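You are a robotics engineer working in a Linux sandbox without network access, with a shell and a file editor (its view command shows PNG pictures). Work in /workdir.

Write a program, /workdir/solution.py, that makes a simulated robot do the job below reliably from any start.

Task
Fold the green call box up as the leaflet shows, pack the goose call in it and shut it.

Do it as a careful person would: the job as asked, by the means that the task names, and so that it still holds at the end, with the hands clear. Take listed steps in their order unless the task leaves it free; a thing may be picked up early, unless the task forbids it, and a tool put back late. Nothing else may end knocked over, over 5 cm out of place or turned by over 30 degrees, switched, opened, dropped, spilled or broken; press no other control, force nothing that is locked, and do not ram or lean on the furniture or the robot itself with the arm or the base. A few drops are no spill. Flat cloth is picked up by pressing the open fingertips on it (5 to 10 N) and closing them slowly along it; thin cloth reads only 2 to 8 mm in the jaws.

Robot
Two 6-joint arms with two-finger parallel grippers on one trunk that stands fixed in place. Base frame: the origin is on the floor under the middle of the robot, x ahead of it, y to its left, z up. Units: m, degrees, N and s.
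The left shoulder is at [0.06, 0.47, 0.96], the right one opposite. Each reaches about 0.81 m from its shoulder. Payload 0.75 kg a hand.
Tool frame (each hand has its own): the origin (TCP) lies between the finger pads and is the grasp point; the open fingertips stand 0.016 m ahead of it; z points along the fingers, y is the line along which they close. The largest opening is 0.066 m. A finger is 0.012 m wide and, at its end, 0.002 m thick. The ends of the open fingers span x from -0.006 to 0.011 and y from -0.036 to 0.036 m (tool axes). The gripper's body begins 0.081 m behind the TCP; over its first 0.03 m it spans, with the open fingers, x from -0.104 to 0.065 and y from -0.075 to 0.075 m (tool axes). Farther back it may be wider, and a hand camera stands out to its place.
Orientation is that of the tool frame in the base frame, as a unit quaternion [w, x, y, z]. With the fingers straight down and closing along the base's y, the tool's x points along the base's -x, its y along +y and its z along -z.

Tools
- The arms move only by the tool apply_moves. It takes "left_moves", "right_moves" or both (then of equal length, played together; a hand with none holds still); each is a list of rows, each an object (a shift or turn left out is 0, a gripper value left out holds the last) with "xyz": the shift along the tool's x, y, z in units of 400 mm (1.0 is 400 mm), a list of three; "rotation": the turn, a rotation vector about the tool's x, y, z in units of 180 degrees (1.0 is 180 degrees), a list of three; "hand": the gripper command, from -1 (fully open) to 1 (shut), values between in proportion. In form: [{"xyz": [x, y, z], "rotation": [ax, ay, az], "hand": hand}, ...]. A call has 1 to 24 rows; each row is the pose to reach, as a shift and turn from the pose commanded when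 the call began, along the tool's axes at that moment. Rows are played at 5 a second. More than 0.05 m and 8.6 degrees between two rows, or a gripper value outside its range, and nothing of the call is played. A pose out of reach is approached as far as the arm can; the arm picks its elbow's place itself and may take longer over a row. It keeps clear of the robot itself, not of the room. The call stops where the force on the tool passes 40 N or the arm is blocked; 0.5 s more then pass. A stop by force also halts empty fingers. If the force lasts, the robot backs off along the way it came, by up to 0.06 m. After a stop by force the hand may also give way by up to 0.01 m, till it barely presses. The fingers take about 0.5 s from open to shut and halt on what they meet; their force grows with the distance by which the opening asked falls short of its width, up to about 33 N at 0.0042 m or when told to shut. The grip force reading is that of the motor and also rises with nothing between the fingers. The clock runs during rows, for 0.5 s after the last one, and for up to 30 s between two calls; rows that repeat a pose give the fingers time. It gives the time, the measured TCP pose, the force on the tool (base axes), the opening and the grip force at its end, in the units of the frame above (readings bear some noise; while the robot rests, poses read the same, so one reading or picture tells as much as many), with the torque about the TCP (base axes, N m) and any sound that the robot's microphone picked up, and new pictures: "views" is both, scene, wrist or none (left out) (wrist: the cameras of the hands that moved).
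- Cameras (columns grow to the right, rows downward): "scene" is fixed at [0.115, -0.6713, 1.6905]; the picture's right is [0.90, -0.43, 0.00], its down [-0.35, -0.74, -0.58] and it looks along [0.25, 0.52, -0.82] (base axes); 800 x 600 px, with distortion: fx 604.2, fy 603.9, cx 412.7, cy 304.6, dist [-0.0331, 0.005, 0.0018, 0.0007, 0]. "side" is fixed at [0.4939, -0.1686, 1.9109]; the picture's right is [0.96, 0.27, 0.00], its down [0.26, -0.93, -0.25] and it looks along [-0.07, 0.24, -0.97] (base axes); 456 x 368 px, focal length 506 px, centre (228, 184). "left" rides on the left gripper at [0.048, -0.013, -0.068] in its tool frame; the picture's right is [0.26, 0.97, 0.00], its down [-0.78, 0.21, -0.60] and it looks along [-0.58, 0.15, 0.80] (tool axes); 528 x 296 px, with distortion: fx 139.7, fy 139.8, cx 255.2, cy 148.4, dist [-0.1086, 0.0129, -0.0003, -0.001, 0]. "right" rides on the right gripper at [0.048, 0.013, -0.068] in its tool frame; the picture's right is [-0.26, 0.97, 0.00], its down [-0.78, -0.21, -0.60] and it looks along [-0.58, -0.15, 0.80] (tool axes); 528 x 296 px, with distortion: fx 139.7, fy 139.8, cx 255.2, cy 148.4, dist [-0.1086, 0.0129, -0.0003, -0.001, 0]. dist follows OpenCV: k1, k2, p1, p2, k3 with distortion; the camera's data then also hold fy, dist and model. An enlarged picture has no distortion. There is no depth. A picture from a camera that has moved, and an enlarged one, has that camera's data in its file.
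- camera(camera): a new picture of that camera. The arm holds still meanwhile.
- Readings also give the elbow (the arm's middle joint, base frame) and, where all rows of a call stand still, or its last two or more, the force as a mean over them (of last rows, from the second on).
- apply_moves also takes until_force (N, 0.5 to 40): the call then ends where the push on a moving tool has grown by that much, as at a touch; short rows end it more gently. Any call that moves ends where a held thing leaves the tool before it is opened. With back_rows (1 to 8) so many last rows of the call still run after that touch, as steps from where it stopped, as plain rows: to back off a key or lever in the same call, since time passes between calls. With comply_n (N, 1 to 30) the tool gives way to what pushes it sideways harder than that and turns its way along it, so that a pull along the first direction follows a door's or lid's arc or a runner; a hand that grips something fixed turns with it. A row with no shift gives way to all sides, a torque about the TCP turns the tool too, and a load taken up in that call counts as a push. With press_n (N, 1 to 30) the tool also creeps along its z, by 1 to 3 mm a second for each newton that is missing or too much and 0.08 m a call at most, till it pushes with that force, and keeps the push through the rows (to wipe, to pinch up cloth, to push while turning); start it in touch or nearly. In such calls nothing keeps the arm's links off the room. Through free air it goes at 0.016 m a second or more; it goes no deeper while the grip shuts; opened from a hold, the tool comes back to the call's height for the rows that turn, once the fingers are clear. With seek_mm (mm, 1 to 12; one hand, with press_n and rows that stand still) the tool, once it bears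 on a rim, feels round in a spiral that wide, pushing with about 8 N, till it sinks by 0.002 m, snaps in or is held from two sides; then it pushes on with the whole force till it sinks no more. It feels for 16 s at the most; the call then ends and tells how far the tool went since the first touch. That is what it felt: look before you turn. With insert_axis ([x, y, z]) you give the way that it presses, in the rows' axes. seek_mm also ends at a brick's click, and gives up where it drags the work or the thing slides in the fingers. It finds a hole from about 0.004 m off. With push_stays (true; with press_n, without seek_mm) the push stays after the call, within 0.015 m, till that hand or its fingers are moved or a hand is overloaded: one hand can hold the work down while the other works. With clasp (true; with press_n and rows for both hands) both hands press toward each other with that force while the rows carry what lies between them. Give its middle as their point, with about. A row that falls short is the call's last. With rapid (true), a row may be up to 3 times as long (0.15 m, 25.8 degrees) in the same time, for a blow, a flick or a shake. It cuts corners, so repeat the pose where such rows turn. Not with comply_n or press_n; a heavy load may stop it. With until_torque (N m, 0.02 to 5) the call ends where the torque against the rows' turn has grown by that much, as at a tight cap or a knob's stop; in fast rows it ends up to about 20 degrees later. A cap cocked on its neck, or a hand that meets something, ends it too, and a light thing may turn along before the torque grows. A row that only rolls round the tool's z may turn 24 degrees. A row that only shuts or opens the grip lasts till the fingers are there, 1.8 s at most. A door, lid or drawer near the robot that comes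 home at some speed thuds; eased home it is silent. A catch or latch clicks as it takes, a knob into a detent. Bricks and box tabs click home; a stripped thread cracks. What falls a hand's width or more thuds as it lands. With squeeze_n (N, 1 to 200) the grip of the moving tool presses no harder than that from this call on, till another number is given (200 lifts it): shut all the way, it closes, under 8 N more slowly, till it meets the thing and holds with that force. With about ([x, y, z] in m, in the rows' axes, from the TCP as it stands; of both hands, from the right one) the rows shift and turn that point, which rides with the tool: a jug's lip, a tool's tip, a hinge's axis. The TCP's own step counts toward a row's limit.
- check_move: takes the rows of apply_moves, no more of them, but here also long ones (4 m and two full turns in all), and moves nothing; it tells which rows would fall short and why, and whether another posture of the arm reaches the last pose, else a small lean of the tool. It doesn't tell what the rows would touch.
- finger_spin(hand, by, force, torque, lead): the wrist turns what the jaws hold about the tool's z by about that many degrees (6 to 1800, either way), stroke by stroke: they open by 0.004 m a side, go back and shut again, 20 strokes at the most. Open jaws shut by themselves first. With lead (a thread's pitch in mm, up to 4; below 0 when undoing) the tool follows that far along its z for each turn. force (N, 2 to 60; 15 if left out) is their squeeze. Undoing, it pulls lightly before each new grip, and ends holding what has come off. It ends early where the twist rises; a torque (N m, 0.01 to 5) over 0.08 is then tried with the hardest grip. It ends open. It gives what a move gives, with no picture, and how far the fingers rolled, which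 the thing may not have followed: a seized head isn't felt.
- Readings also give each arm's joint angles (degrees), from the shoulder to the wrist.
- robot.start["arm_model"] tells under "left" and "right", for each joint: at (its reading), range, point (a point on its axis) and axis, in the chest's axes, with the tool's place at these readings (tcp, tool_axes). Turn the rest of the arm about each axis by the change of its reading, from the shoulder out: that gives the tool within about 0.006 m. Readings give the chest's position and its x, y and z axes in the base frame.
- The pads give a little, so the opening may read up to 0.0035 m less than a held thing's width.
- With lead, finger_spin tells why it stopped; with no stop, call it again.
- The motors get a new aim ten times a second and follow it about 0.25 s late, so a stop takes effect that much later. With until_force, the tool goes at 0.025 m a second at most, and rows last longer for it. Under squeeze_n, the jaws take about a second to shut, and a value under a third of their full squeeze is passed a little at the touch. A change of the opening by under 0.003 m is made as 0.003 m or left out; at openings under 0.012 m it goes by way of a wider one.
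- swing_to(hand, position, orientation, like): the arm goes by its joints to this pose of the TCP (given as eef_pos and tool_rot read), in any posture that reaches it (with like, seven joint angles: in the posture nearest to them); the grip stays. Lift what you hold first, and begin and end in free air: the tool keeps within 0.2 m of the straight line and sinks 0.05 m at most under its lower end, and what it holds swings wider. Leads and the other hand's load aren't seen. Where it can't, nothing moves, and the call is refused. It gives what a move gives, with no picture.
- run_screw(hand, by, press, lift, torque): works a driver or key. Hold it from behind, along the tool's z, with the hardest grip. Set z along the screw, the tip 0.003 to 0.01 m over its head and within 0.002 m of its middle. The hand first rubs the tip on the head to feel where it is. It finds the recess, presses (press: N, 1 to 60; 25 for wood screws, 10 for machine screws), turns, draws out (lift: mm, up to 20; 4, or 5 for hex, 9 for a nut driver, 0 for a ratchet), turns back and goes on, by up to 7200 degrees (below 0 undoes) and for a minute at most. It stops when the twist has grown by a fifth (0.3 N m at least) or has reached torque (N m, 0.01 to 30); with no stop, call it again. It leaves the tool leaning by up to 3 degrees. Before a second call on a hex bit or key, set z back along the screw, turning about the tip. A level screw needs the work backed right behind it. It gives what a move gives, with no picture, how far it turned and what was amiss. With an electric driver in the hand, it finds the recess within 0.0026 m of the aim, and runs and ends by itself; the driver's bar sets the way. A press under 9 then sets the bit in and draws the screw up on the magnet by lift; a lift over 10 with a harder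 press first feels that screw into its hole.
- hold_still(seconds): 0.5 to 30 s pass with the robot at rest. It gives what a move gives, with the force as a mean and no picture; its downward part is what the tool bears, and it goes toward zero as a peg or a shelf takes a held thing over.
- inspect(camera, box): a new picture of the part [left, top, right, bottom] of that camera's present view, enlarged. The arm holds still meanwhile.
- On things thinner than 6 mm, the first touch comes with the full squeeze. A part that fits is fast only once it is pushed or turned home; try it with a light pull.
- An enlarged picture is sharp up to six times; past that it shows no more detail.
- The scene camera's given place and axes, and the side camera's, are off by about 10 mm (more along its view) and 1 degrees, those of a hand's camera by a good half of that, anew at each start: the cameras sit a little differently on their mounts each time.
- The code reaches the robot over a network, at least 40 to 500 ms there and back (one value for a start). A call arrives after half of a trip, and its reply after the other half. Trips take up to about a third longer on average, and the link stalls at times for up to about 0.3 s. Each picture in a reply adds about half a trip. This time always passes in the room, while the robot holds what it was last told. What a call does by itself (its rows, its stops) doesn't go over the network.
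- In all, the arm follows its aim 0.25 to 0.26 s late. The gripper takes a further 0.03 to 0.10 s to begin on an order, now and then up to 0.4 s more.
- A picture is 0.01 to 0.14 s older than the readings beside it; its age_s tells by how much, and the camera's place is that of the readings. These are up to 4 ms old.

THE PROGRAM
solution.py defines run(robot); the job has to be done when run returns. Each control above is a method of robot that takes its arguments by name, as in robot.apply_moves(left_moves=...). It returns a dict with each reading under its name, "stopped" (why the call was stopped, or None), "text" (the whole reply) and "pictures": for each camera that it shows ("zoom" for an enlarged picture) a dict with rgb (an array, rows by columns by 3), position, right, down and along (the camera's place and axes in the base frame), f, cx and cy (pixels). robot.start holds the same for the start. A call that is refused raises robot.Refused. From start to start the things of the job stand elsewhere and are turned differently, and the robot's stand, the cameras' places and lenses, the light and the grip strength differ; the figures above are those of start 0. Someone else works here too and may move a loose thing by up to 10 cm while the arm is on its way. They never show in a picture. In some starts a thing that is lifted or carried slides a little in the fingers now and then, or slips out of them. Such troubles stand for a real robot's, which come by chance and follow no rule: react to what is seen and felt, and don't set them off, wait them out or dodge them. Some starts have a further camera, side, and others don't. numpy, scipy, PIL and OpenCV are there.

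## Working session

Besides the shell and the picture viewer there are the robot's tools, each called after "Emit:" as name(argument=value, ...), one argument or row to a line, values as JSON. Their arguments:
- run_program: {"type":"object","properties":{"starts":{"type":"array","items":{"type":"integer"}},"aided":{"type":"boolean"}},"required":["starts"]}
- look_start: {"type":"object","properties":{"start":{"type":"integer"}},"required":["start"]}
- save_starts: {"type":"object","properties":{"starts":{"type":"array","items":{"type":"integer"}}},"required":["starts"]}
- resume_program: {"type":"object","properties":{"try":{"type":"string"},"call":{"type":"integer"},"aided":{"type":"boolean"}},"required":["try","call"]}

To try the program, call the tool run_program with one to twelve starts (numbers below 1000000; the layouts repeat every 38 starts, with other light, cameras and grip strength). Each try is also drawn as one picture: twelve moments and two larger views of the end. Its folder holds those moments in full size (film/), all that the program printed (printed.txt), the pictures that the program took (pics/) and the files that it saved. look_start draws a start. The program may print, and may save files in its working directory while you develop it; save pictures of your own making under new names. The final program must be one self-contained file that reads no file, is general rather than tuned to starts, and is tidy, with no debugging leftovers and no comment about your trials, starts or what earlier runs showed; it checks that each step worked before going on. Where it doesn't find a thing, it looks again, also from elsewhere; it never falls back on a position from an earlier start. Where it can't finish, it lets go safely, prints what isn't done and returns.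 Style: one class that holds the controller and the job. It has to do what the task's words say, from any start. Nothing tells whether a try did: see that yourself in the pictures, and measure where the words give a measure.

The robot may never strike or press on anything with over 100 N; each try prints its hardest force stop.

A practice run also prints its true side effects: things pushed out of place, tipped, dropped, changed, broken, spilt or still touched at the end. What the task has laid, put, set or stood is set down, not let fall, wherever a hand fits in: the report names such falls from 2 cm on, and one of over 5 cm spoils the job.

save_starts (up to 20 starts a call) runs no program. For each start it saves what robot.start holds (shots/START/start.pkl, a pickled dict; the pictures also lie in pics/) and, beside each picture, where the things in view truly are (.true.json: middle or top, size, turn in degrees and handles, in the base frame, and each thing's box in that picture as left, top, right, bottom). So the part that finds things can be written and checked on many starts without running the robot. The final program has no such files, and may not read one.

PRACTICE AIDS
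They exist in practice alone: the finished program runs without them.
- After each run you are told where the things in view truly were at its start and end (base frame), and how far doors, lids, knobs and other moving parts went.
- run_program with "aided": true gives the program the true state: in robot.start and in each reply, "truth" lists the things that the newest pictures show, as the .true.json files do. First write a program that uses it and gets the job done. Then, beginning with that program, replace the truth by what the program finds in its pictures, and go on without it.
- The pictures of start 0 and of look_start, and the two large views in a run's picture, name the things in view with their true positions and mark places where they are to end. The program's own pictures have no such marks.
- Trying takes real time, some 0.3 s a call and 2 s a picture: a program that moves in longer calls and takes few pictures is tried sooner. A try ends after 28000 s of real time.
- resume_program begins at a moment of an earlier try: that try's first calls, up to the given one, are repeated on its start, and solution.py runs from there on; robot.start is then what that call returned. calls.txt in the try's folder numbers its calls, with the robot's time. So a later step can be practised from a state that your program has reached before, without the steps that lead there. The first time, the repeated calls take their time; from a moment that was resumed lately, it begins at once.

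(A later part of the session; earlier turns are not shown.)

View /workdir/out/mont0.png

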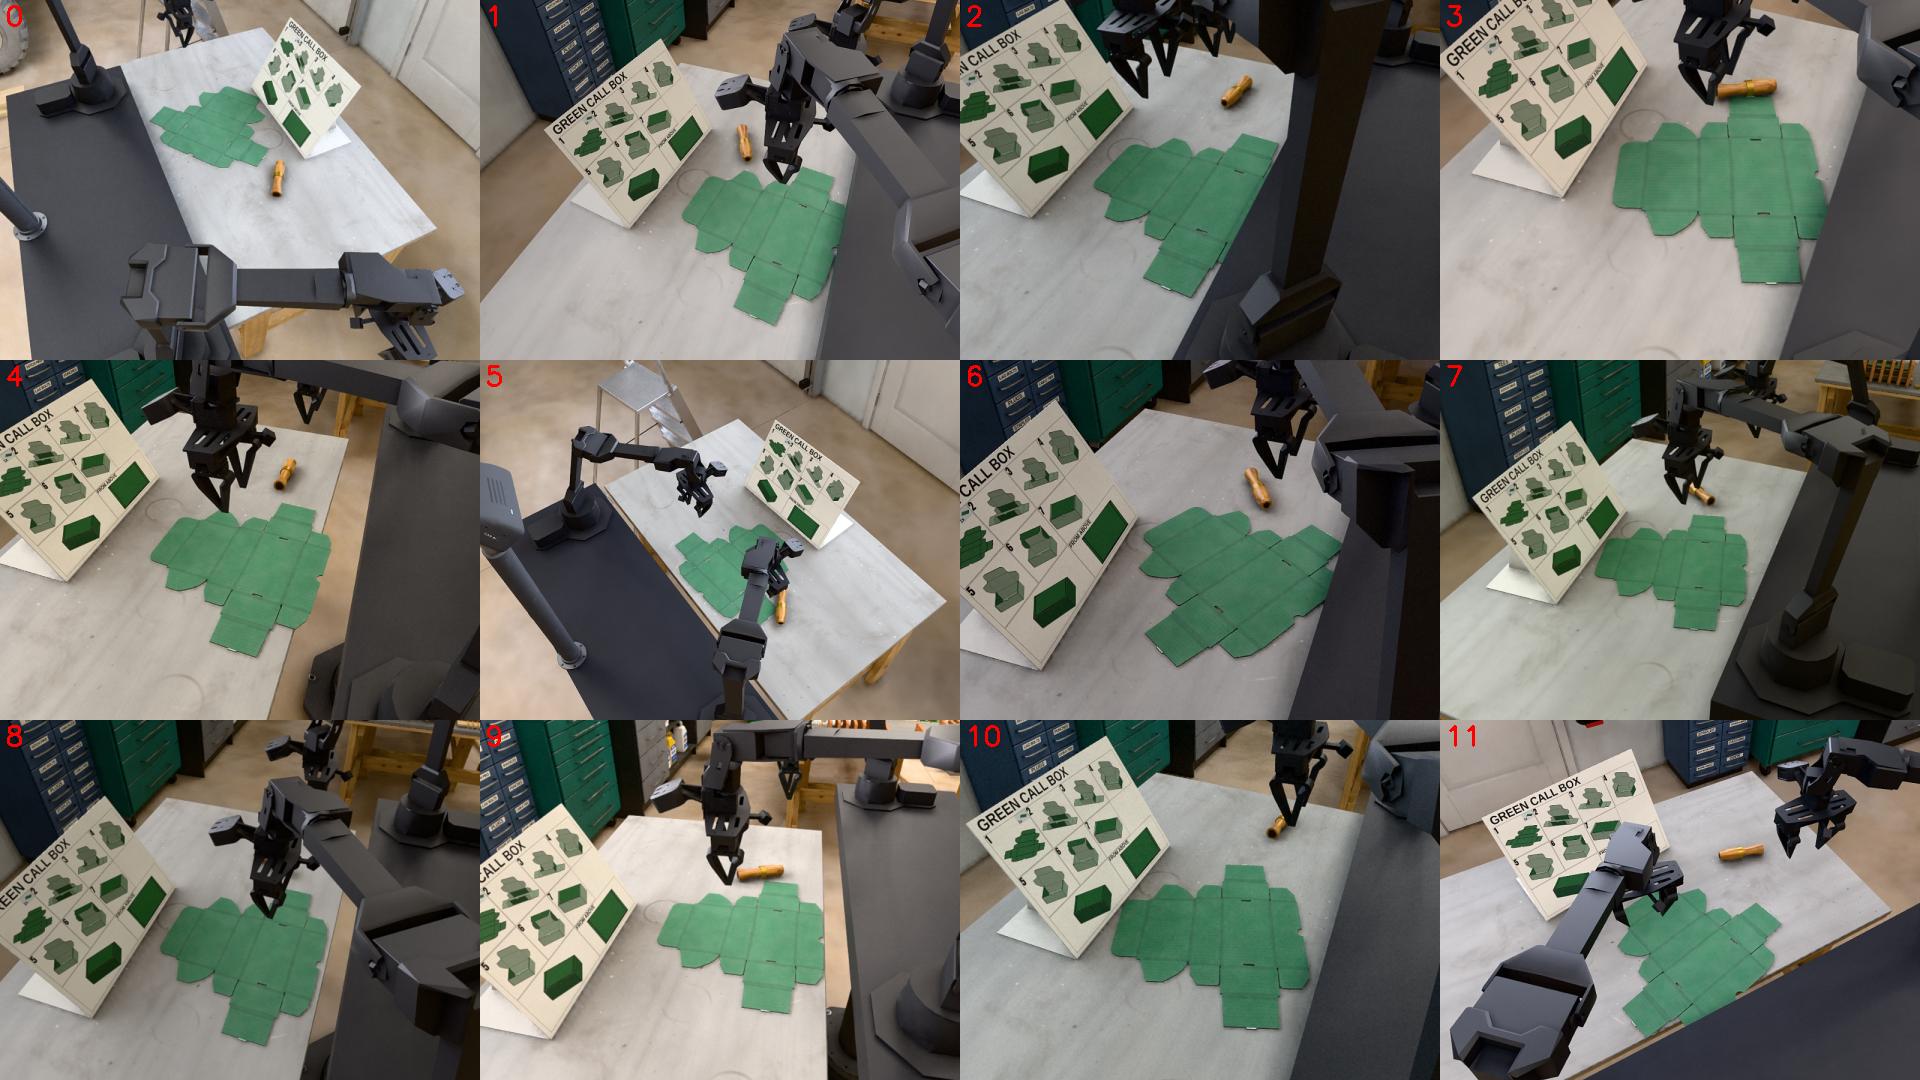

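View /workdir/out/mont1.png

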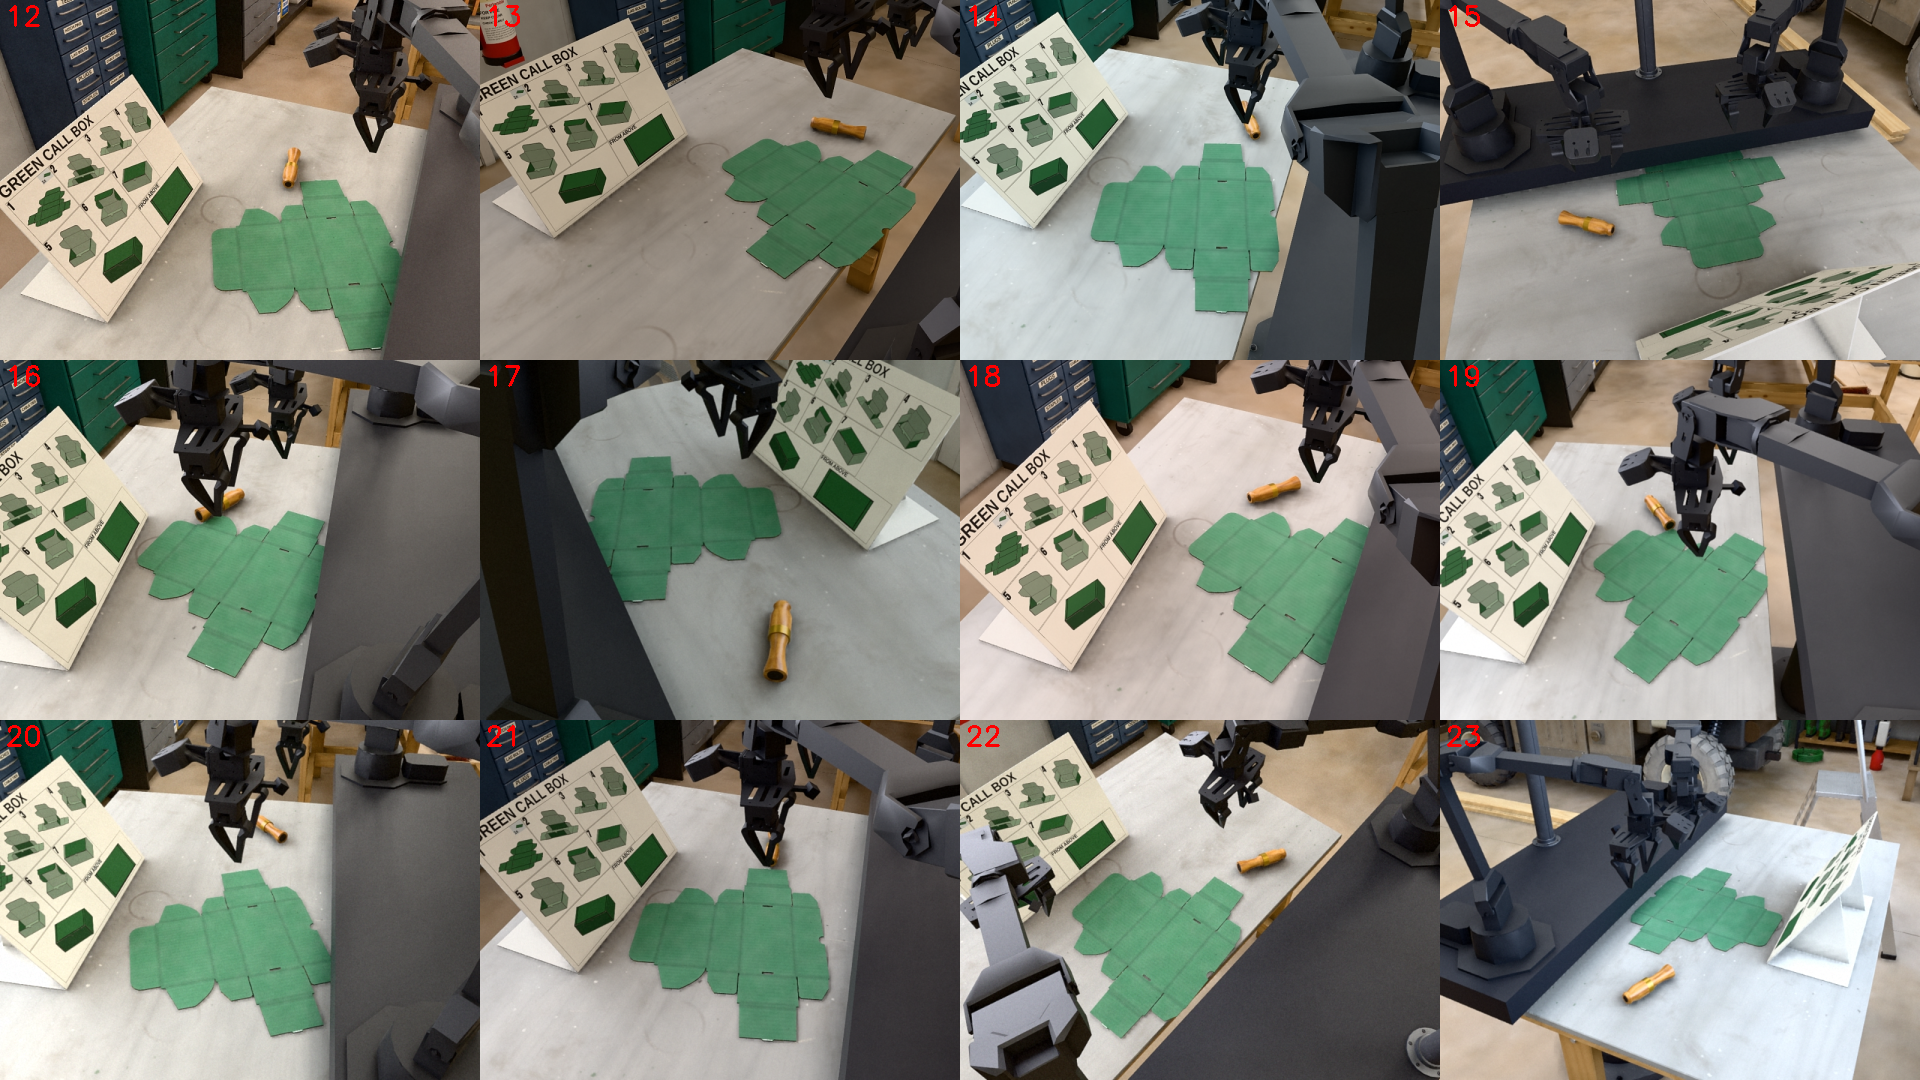

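View /workdir/out/mont2.png

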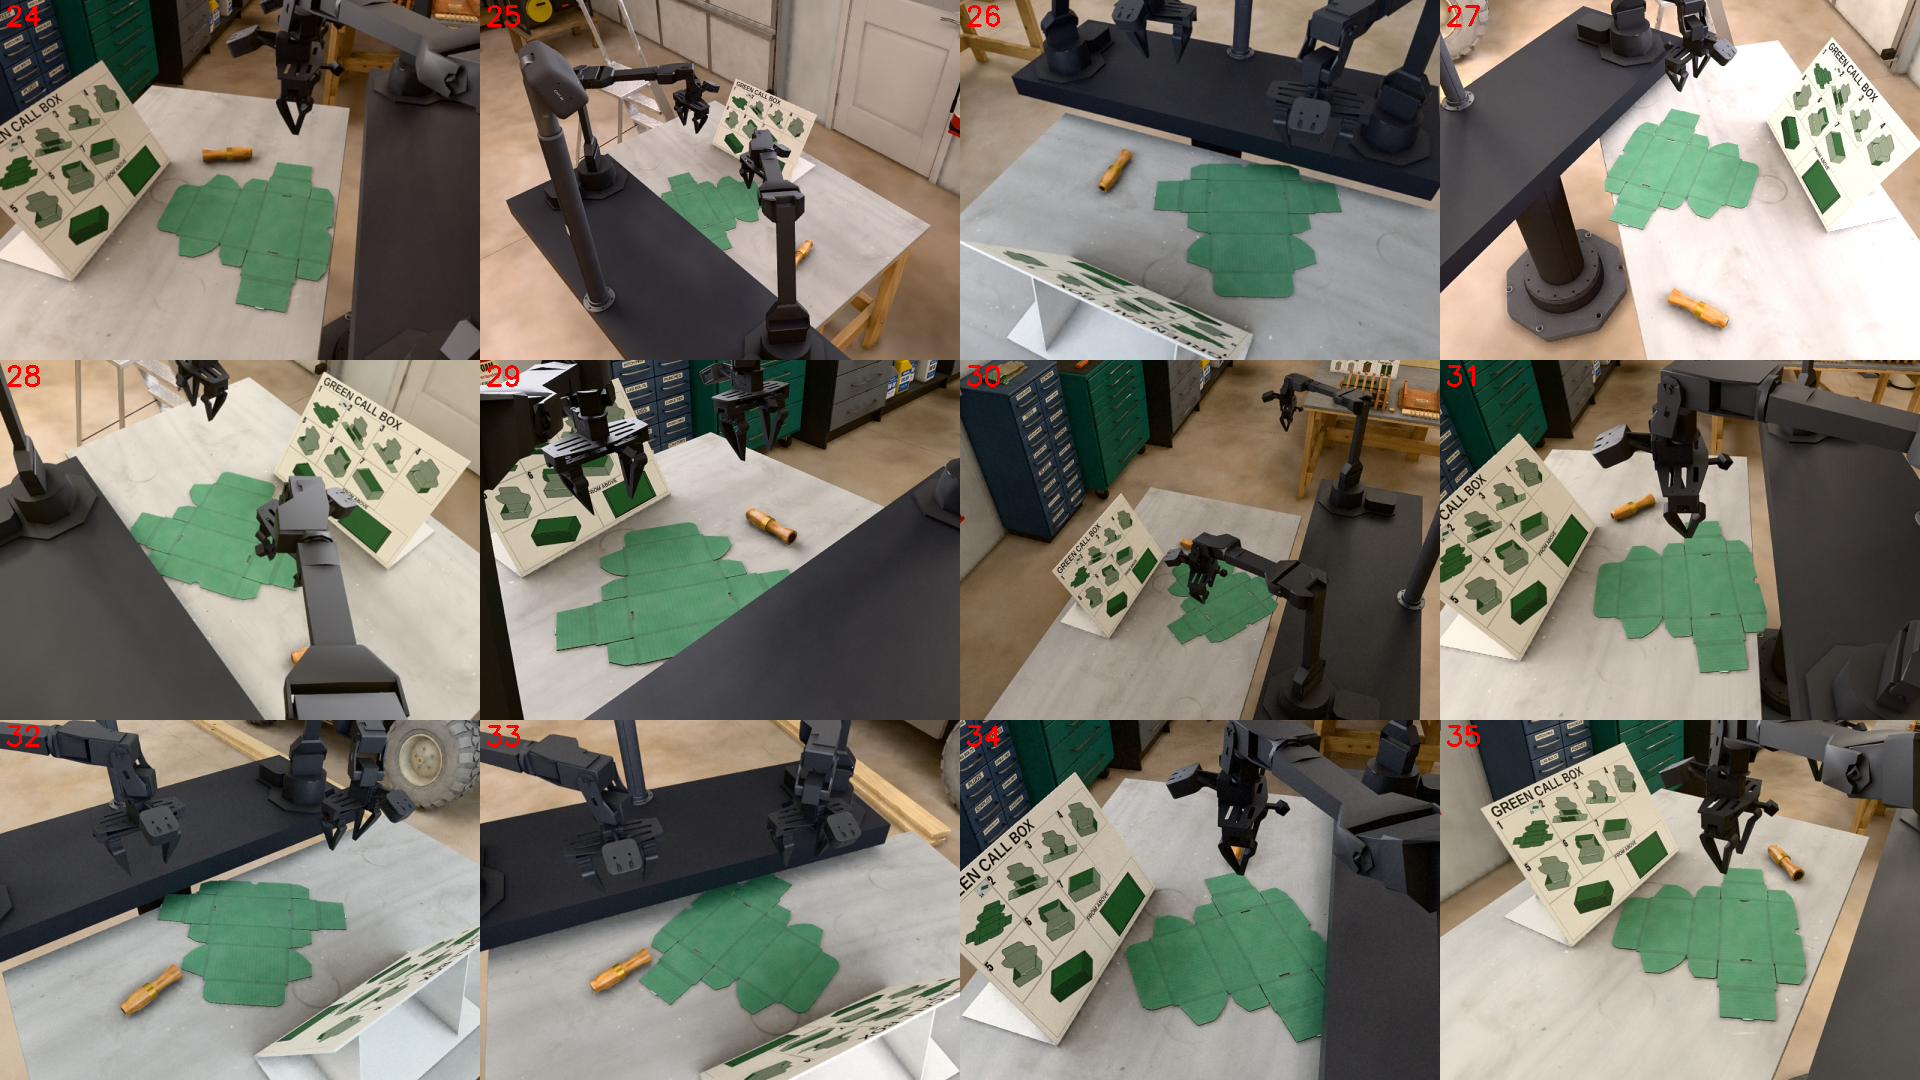

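```bash
cd /workdir; cat > solution.py <<'E'
import numpy as np, json
from PIL import Image
def run(robot):
    print(json.dumps(robot.start.get('truth'))[:200])
    print([m for m in dir(robot) if not m.startswith('_')])
    for i,(cam,box) in enumerate([('scene',[0,110,360,400]),('scene',[30,190,170,295]),('scene',[110,160,250,265]),('scene',[180,130,320,235]),('scene',[70,250,210,355]),('scene',[150,220,290,325]),('scene',[200,200,360,320]),('scene',[120,300,260,405]),('scene',[240,220,620,505]),('scene',[400,400,600,550]),('side',[0,0,456,368])]):
        r=robot.inspect(camera=cam,box=box)
        p=r['pictures']['zoom']
        print({k:(v if k!='rgb' else v.shape) for k,v in p.items()})
        print(r['text'])
E
```

```text
(no output)
```

Emit:
run_program(
  starts=[10],
  aided=true,
)

```text
start 10: the program ran to its end; ended at 1 s after 11 calls; force stops 0; side effects: none; picture: runs/003_start10/film.png
truly, at the start (base frame, m): green call box middle [0.337, 0.061, 0.741], turned -69.0 degrees; goose call middle [0.384, -0.362, 0.756], turned 85.0 degrees; green call box inside top [0.341, 0.063, 0.743], turned -69.0 degrees; green call box right inner wall middle [0.406, -0.122, 0.741], turned to -0.0 degrees (shut 90.0, open 0.0); green call box left front ear middle [0.22, 0.143, 0.741], turned to -0.0 degrees (shut 90.0, open 0.0); green call box front wall middle [0.26, 0.033, 0.741], turned to 0.0 degrees (shut 90.0, open 0.0); green call box left outer wall middle [0.291, 0.182, 0.741], turned to -0.0 degrees (shut 90.0, open 0.0); green call box left wall top middle [0.279, 0.214, 0.741], turned to -0.0 degrees (shut 90.0, open 0.0); green call box right wall top middle [0.394, -0.091, 0.741], turned to -0.0 degrees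 (shut 90.0, open 0.0); green call box left back ear middle [0.371, 0.2, 0.741], turned to 0.0 degrees (shut 90.0, open 0.0); green call box left inner wall middle [0.268, 0.245, 0.741], turned to -0.0 degrees (shut 90.0, open 0.0); green call box back wall middle [0.414, 0.09, 0.741], turned to -0.0 degrees (shut 90.0, open 0.0); green call box right front ear middle [0.303, -0.077, 0.741], turned to -0.0 degrees (shut 90.0, open 0.0); green call box right outer wall middle [0.382, -0.059, 0.741], turned to -0.0 degrees (shut 90.0, open 0.0); green call box left lid wing middle [0.45, 0.221, 0.741], turned to 0.0 degrees (shut 90.0, open 0.0); green call box lid middle [0.489, 0.119, 0.741], turned to -0.0 degrees (shut 90.0, open 0.0)
truly, at the end (base frame, m): green call box middle [0.337, 0.061, 0.741], turned -69.0 degrees; goose call middle [0.384, -0.362, 0.756], turned 85.0 degrees; green call box inside top [0.341, 0.063, 0.743], turned -69.0 degrees; green call box right inner wall middle [0.406, -0.122, 0.741], turned to -0.0 degrees (shut 90.0, open 0.0); green call box left front ear middle [0.22, 0.143, 0.741], turned to -0.0 degrees (shut 90.0, open 0.0); green call box front wall middle [0.26, 0.033, 0.741], turned to 0.0 degrees (shut 90.0, open 0.0); green call box left outer wall middle [0.291, 0.182, 0.741], turned to -0.0 degrees (shut 90.0, open 0.0); green call box left wall top middle [0.279, 0.214, 0.741], turned to -0.0 degrees (shut 90.0, open 0.0); green call box right wall top middle [0.394, -0.091, 0.741], turned to -0.0 degrees (shut 90.0, open 0.0); green call box left back ear middle [0.371, 0.2, 0.741], turned to 0.0 degrees (shut 90.0, open 0.0); green call box left inner wall middle [0.268, 0.245, 0.741], turned to -0.0 degrees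 (shut 90.0, open 0.0); green call box back wall middle [0.414, 0.09, 0.741], turned to -0.0 degrees (shut 90.0, open 0.0); green call box right front ear middle [0.303, -0.077, 0.741], turned to -0.0 degrees (shut 90.0, open 0.0); green call box right outer wall middle [0.382, -0.059, 0.741], turned to -0.0 degrees (shut 90.0, open 0.0); green call box left lid wing middle [0.45, 0.221, 0.741], turned to 0.0 degrees (shut 90.0, open 0.0); green call box lid middle [0.489, 0.119, 0.741], turned to -0.0 degrees (shut 90.0, open 0.0)
truly, parts that move: green call box right inner wall turns from 90 (shut) to 0 (open) degrees: -0 at the start, -0 to -0 on the way, -0 at the end; green call box left front ear turns from 90 (shut) to 0 (open) degrees: -0 at the start, -0 to -0 on the way, -0 at the end; green call box front wall turns from 90 (shut) to 0 (open) degrees: 0 at the start, 0 to 0 on the way, 0 at the end; green call box left outer wall turns from 90 (shut) to 0 (open) degrees: -0 at the start, -0 to -0 on the way, -0 at the end; green call box left wall top turns from 90 (shut) to 0 (open) degrees: -0 at the start, -0 to -0 on the way, -0 at the end; green call box right wall top turns from 90 (shut) to 0 (open) degrees: -0 at the start, -0 to -0 on the way, -0 at the end; green call box left back ear turns from 90 (shut) to 0 (open) degrees: 0 at the start, 0 to 0 on the way, 0 at the end; green call box left inner wall turns from 90 (shut) to 0 (open) degrees: -0 at the start, -0 to -0 on the way, -0 at the end
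, 'rgb': (602, 800, 3)}
5.62 times; it has an f, cx and cy of its own
{'position': array([0.1881, 0.6565, 1.3479]), 'right': array([-0.9186, -0.3952,  0.    ]), 'down': array([-0.2626,  0.6106, -0.7472]), 'along': array([ 0.2953, -0.6863, -0.6646]), 'f': 3964.0, 'cx': 1324.9, 'cy': 995.7, 'age_s': 0.064, 'rgb': (602, 800, 3)}
5.65 times; it has an f, cx and cy of its own
{'position': array([0.1881, 0.6565, 1.3479]), 'right': array([-0.9186, -0.3952,  0.    ]), 'down': array([-0.2626,  0.6106, -0.7472]), 'along': array([ 0.2953, -0.6863, -0.6646]), 'f': 3935.8, 'cx': 1941.1, 'cy': 314.4, 'age_s': 0.097, 'rgb': (602, 800, 3)}
5.61 times; it has an f, cx and cy of its own
{'position': array([0.1881, 0.6565, 1.3479]), 'right': array([-0.9186, -0.3952,  0.    ]), 'down': array([-0.2626,  0.6106, -0.7472]), 'along': array([ 0.2953, -0.6863, -0.6646]), 'f': 3966.3, 'cx': 1494.7, 'cy': 484.5, 'age_s': 0.054, 'rgb': (602, 800, 3)}
5.65 times; it has an f, cx and cy of its own
{'position': array([0.1881, 0.6565, 1.3479]), 'right': array([-0.9186, -0.3952,  0.    ]), 'down': array([-0.2626,  0.6106, -0.7472]), 'along': array([ 0.2953, -0.6863, -0.6646]), 'f': 3485.0, 'cx': 1061.8, 'cy': 523.9, 'age_s': 0.087, 'rgb': (602, 800, 3)}
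4.97 times; it has an f, cx and cy of its own
{'position': array([0.1881, 0.6565, 1.3479]), 'right': array([-0.9186, -0.3952,  0.    ]), 'down': array([-0.2626,  0.6106, -0.7472]), 'along': array([ 0.2953, -0.6863, -0.6646]), 'f': 3961.6, 'cx': 1664.1, 'cy': 29.6, 'age_s': 0.054, 'rgb': (602, 800, 3)}
5.65 times; it has an f, cx and cy of its own
{'position': array([0.1881, 0.6565, 1.3479]), 'right': array([-0.9186, -0.3952,  0.    ]), 'down': array([-0.2626,  0.6106, -0.7472]), 'along': array([ 0.2953, -0.6863, -0.6646]), 'f': 1470.6, 'cx': 363.6, 'cy': 179.0, 'age_s': 0.077, 'rgb': (602, 800, 3)}
2.10 times; it has an f, cx and cy of its own
{'position': array([0.1881, 0.6565, 1.3479]), 'right': array([-0.9186, -0.3952,  0.    ]), 'down': array([-0.2626,  0.6106, -0.7472]), 'along': array([ 0.2953, -0.6863, -0.6646]), 'f': 2793.9, 'cx': 50.9, 'cy': -380.0, 'age_s': 0.111, 'rgb': (602, 800, 3)}
3.98 times; it has an f, cx and cy of its own
{'position': array([ 0.1637, -0.3444,  1.7081]), 'right': array([ 0.8916, -0.4528,  0.    ]), 'down': array([-0.4254, -0.8377, -0.3424]), 'along': array([ 0.155 ,  0.3053, -0.9396]), 'f': 355.2, 'cx': 228.0, 'cy': 184.0, 'age_s': 0.066, 'rgb': (368, 456, 3)}
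1.00 times; it has an f, cx and cy of its own
```

```bash
cd /workdir; ls -R runs/003_start10; cat runs/003_start10/printed.txt | head -5; cat runs/003_start10/calls.txt; python3 -c "
import cv2,glob,numpy as np
f=sorted(glob.glob('runs/003_start10/pics/*zoom*.png')); print(f)
ims=[cv2.resize(cv2.imread(x),(800,600)) for x in f]
cv2.imwrite('out/l1.png',np.vstack([np.hstack(ims[0:2]),np.hstack(ims[2:4])]))
cv2.imwrite('out/l2.png',np.vstack([np.hstack(ims[4:6]),np.hstack(ims[6:8])]))
cv2.imwrite('out/l3.png',np.hstack(ims[8:10]))
"
```

```text
runs/003_start10:
calls.txt
film
film.png
pics
printed.txt
solution.py

runs/003_start10/film:
00_0s.png
01_0s.png
02_0s.png
03_0s.png
04_0s.png
05_0s.png
06_1s.png
07_1s.png
08_1s.png
09_1s.png
10_1s.png
11_1s.png

runs/003_start10/pics:
000_left.json
000_left.png
000_right.json
000_right.png
000_scene.json
000_scene.png
000_side.json
000_side.png
001_zoom.json
001_zoom.png
002_zoom.json
002_zoom.png
003_zoom.json
003_zoom.png
004_zoom.json
004_zoom.png
005_zoom.json
005_zoom.png
006_zoom.json
006_zoom.png
007_zoom.json
007_zoom.png
008_zoom.json
008_zoom.png
009_zoom.json
009_zoom.png
010_zoom.json
010_zoom.png
011_zoom.json
011_zoom.png
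[{"name": "green call box", "centre": [0.337, 0.061, 0.741], "size": [0.196, 0.103, 0.003], "yaw": -69.0, "tilt": 0, "foot_top_z": [0.74, 0.743]}, {"name": "goose call", "centre": [0.384, -0.362, 0.75
['Refused', 'start']
{'position': array([0.1881, 0.6565, 1.3479]), 'right': array([-0.9186, -0.3952,  0.    ]), 'down': array([-0.2626,  0.6106, -0.7472]), 'along': array([ 0.2953, -0.6863, -0.6646]), 'f': 1432.9, 'cx': 860.1, 'cy': 405.0, 'age_s': 0.047, 'rgb': (602, 800, 3)}
2.04 times; it has an f, cx and cy of its own
{'position': array([0.1881, 0.6565, 1.3479]), 'right': array([-0.9186, -0.3952,  0.    ]), 'down': array([-0.2626,  0.6106, -0.7472]), 'along': array([ 0.2953, -0.6863, -0.6646]), 'f': 3908.2, 'cx': 2158.7, 'cy': 652.4, 'age_s': 0.061, 'rgb': (602, 800, 3)}
1 0.1 s inspect
2 0.1 s inspect
3 0.3 s inspect
4 0.4 s inspect
5 0.5 s inspect
6 0.6 s inspect
7 0.7 s inspect
8 0.8 s inspect
9 0.9 s inspect
10 1.0 s inspect
11 1.1 s inspect
['runs/003_start10/pics/001_zoom.png', 'runs/003_start10/pics/002_zoom.png', 'runs/003_start10/pics/003_zoom.png', 'runs/003_start10/pics/004_zoom.png', 'runs/003_start10/pics/005_zoom.png', 'runs/003_start10/pics/006_zoom.png', 'runs/003_start10/pics/007_zoom.png', 'runs/003_start10/pics/008_zoom.png', 'runs/003_start10/pics/009_zoom.png', 'runs/003_start10/pics/010_zoom.png', 'runs/003_start10/pics/011_zoom.png']
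```

View /workdir/out/l1.png

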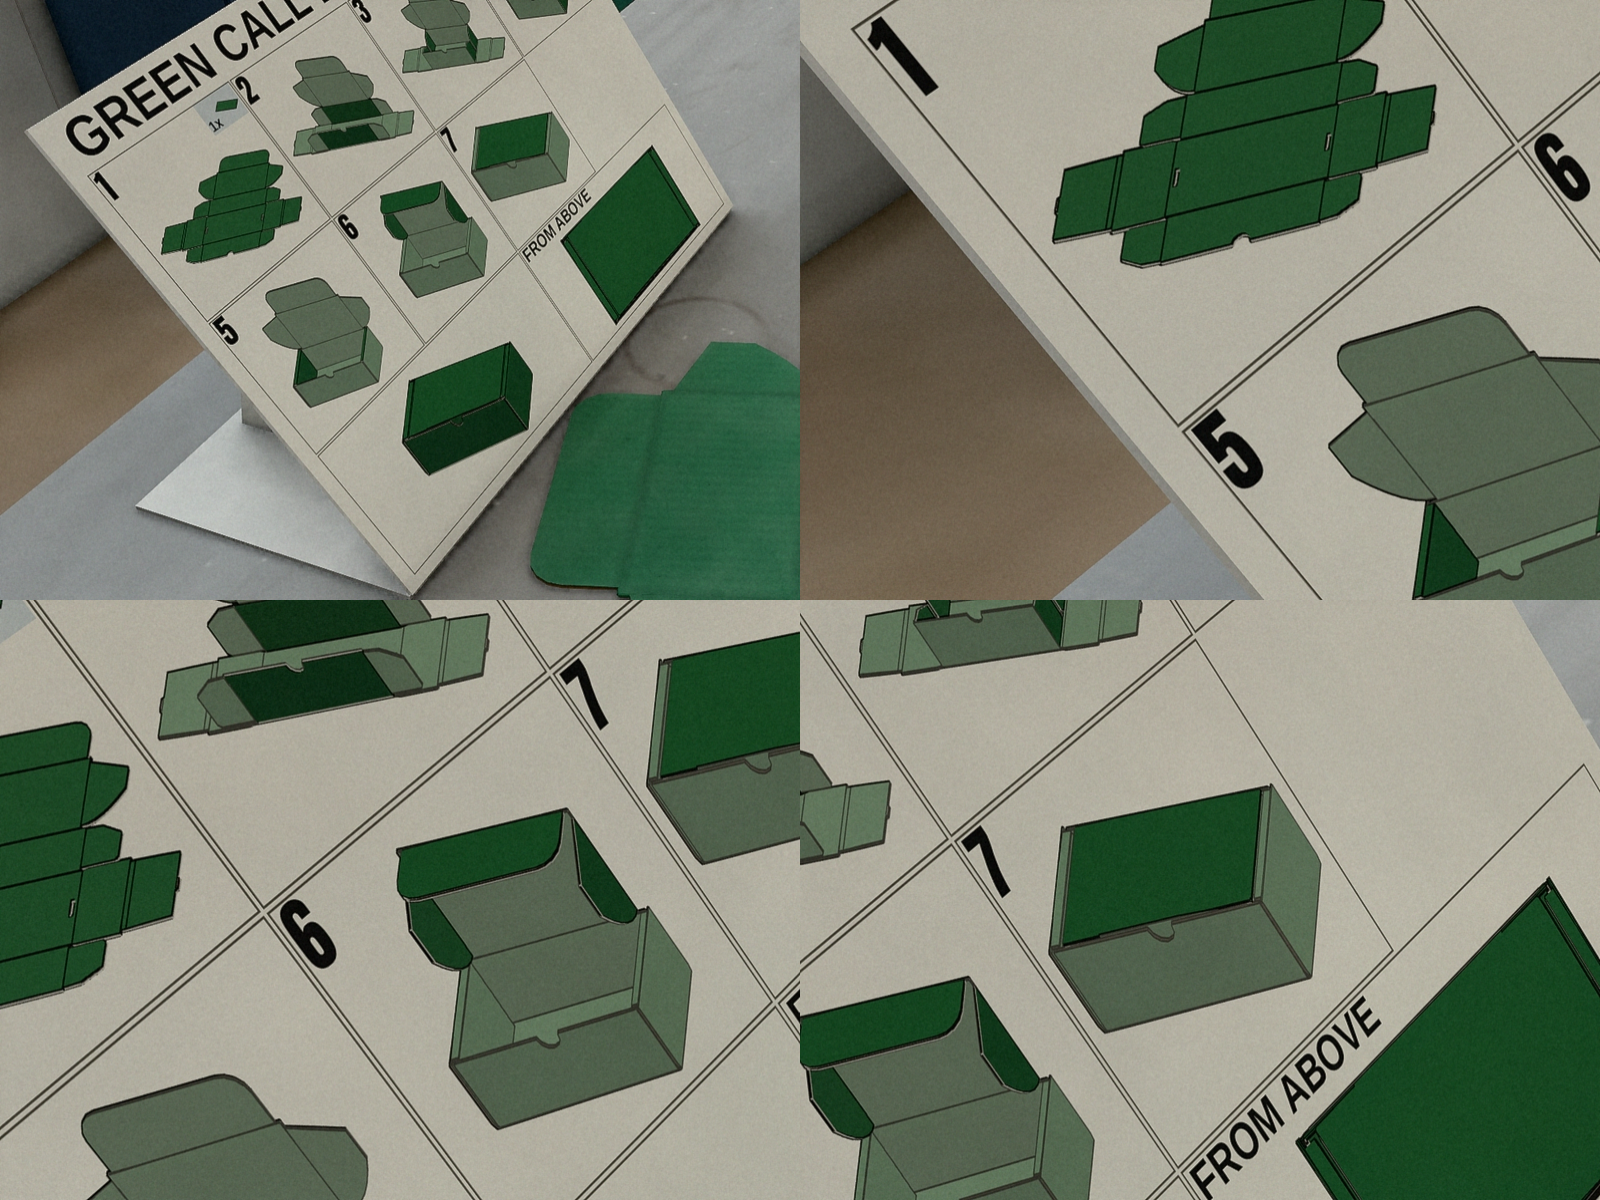

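View /workdir/out/l2.png

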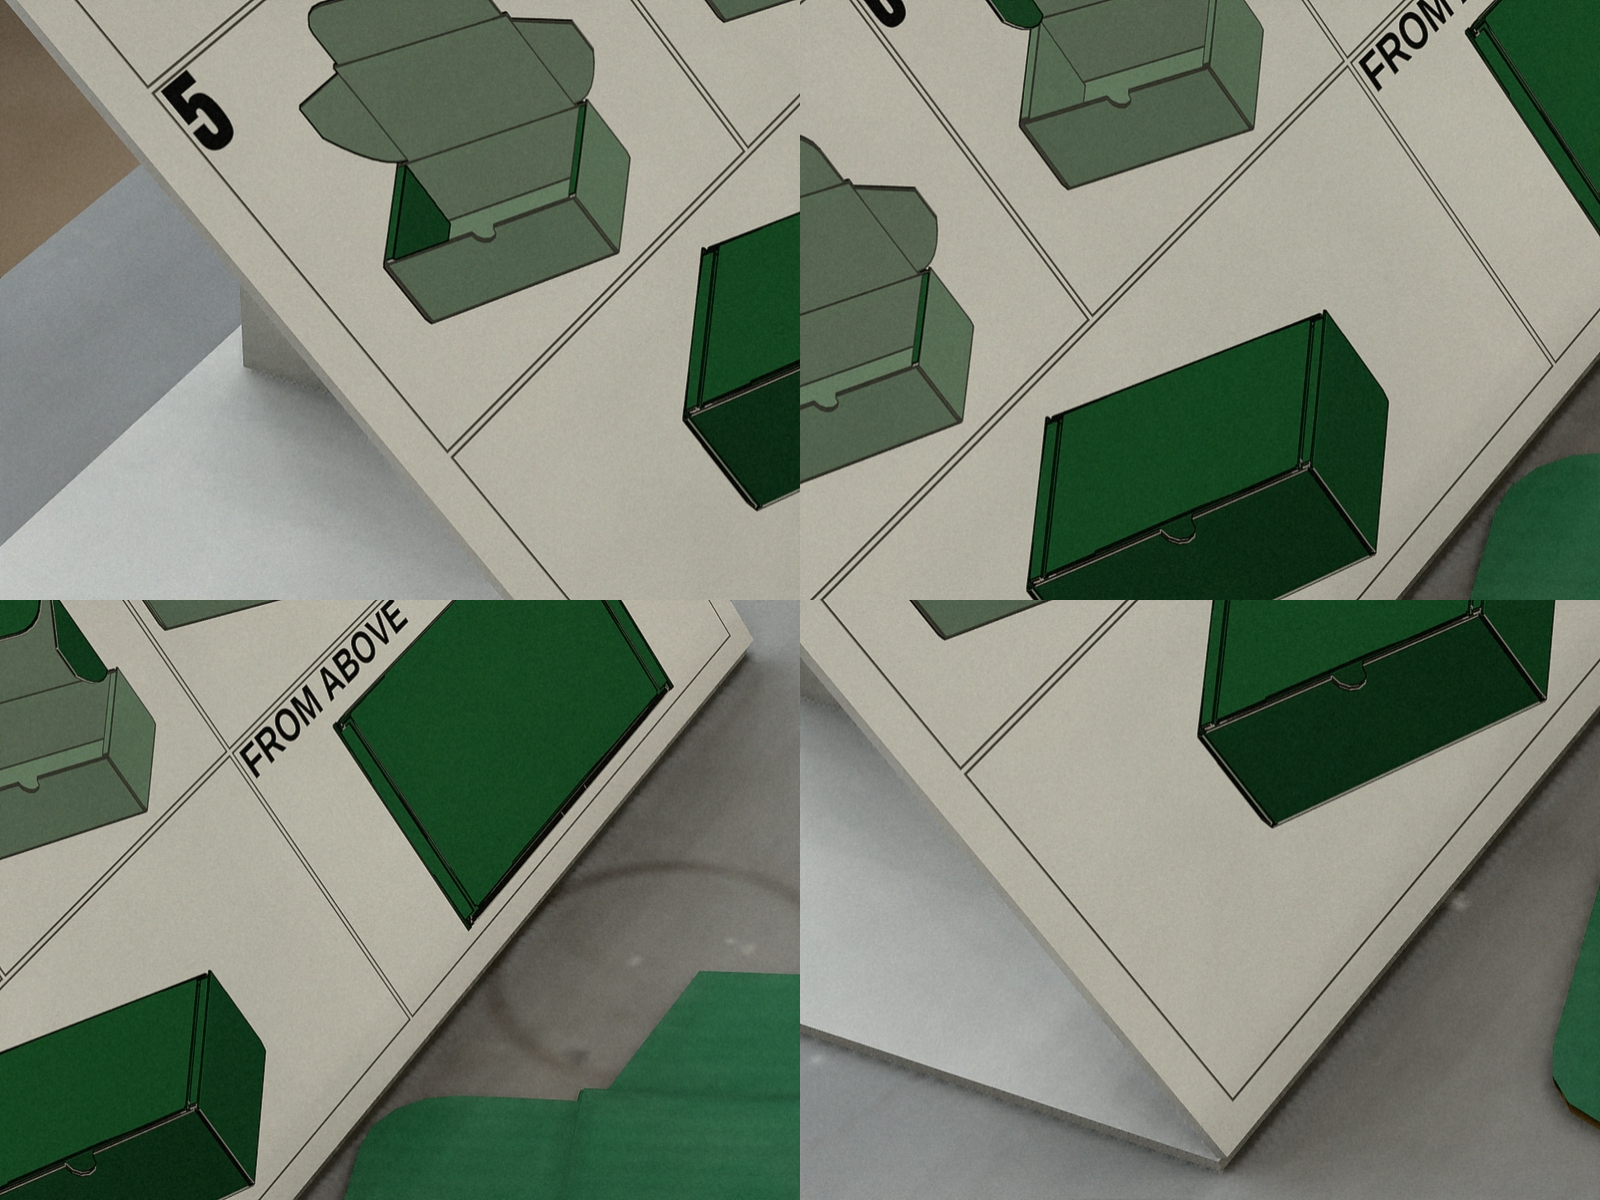

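View /workdir/out/l3.png

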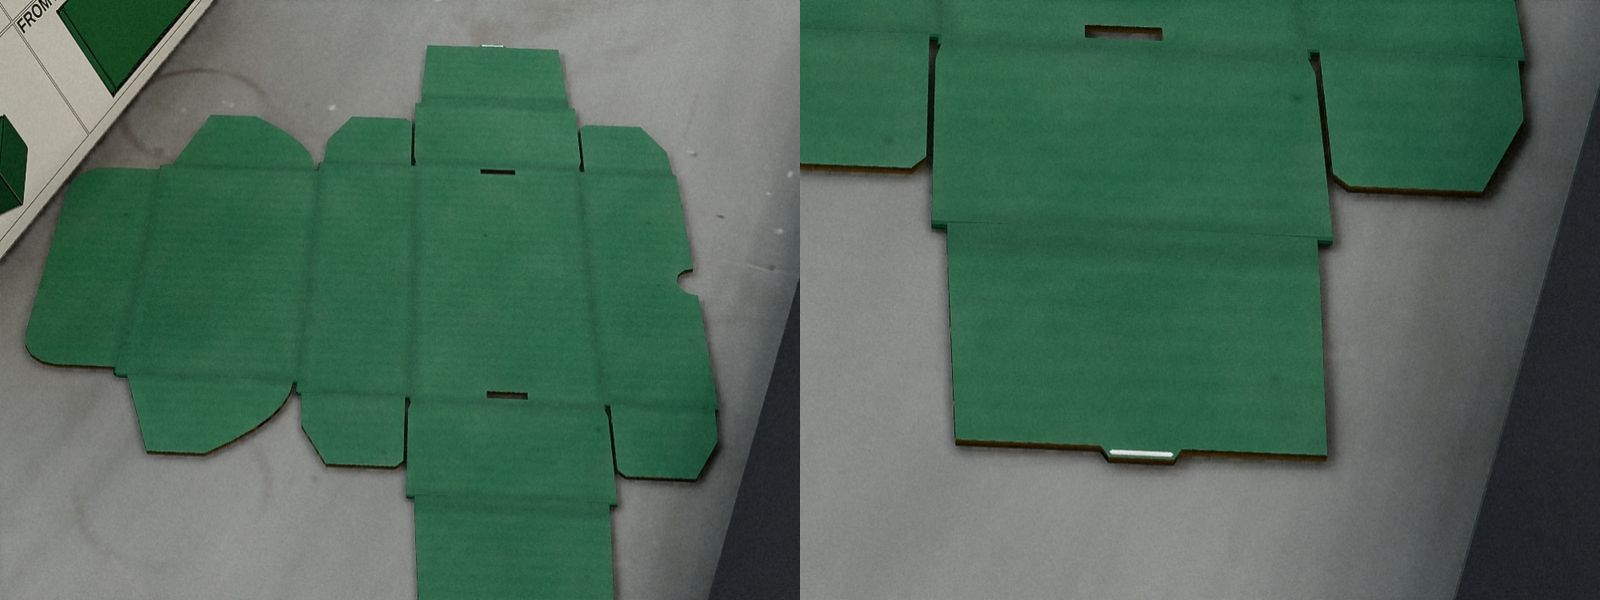

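```bash
cd /workdir; python3 -c "
import importlib.metadata as m
print(sorted((d.metadata['Name'],d.version) for d in m.distributions()))"; which gcc g++ cc clang
cat > dev/geo.py <<'E'
import json,glob,numpy as np,collections
acc=collections.defaultdict(list)
for s in range(38):
    T={}
    for f in glob.glob(f'shots/{s}/pics/*.true.json'):
        for t in json.load(open(f))['things']: T[t['name']]=t
    b=T['green call box']; c=np.array(b['centre'])
    # refine yaw
    far=T.get('green call box tuck flap') or T['green call box lid']
    d=np.array(far['centre'])-c; a=np.arctan2(d[1],d[0])
    R=np.array([[np.cos(a),np.sin(a),0],[-np.sin(a),np.cos(a),0],[0,0,1]])
    for n,t in T.items():
        if n=='goose call': continue
        for k in ('centre','pivot','top'):
            if k in t: acc[n,k].append(R@(np.array(t[k])-c))
        if 'handles' in t: acc[n,'h'].append(R@(np.array(t['handles'][0])-c))
        if 'axis' in t: acc[n,'ax'].append(R@np.array(t['axis'])/1000)
for k in sorted(acc): print(k,len(acc[k]),np.round(np.mean(acc[k],0)*1000,1))
E
python3 dev/geo.py
```

```text
[('PyOpenGL', '3.1.10'), ('absl-py', '2.2.2'), ('etils', '1.12.0'), ('fsspec', '2024.12.0'), ('glfw', '2.10.0'), ('importlib_resources', '6.4.4'), ('mujoco', '3.10.0'), ('numpy', '2.3.5'), ('opencv-python-headless', '4.12.0.88'), ('pillow', '12.3.0'), ('scipy', '1.16.1'), ('typing_extensions', '4.15.0'), ('zipp', '3.21.0')]which: no gcc in (/usr/local/sbin:/usr/local/bin:/usr/sbin:/usr/bin:/sbin:/bin)
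which: no g++ in (/usr/local/sbin:/usr/local/bin:/usr/sbin:/usr/bin:/sbin:/bin)
which: no cc in (/usr/local/sbin:/usr/local/bin:/usr/sbin:/usr/bin:/sbin:/bin)
which: no clang in (/usr/local/sbin:/usr/local/bin:/usr/sbin:/usr/bin:/sbin:/bin)
Traceback (most recent call last):
  File "/workdir/dev/geo.py", line 9, in <module>
    far=T.get('green call box tuck flap') or T['green call box lid']
                                             ~^^^^^^^^^^^^^^^^^^^^^^
KeyError: 'green call box lid'
```

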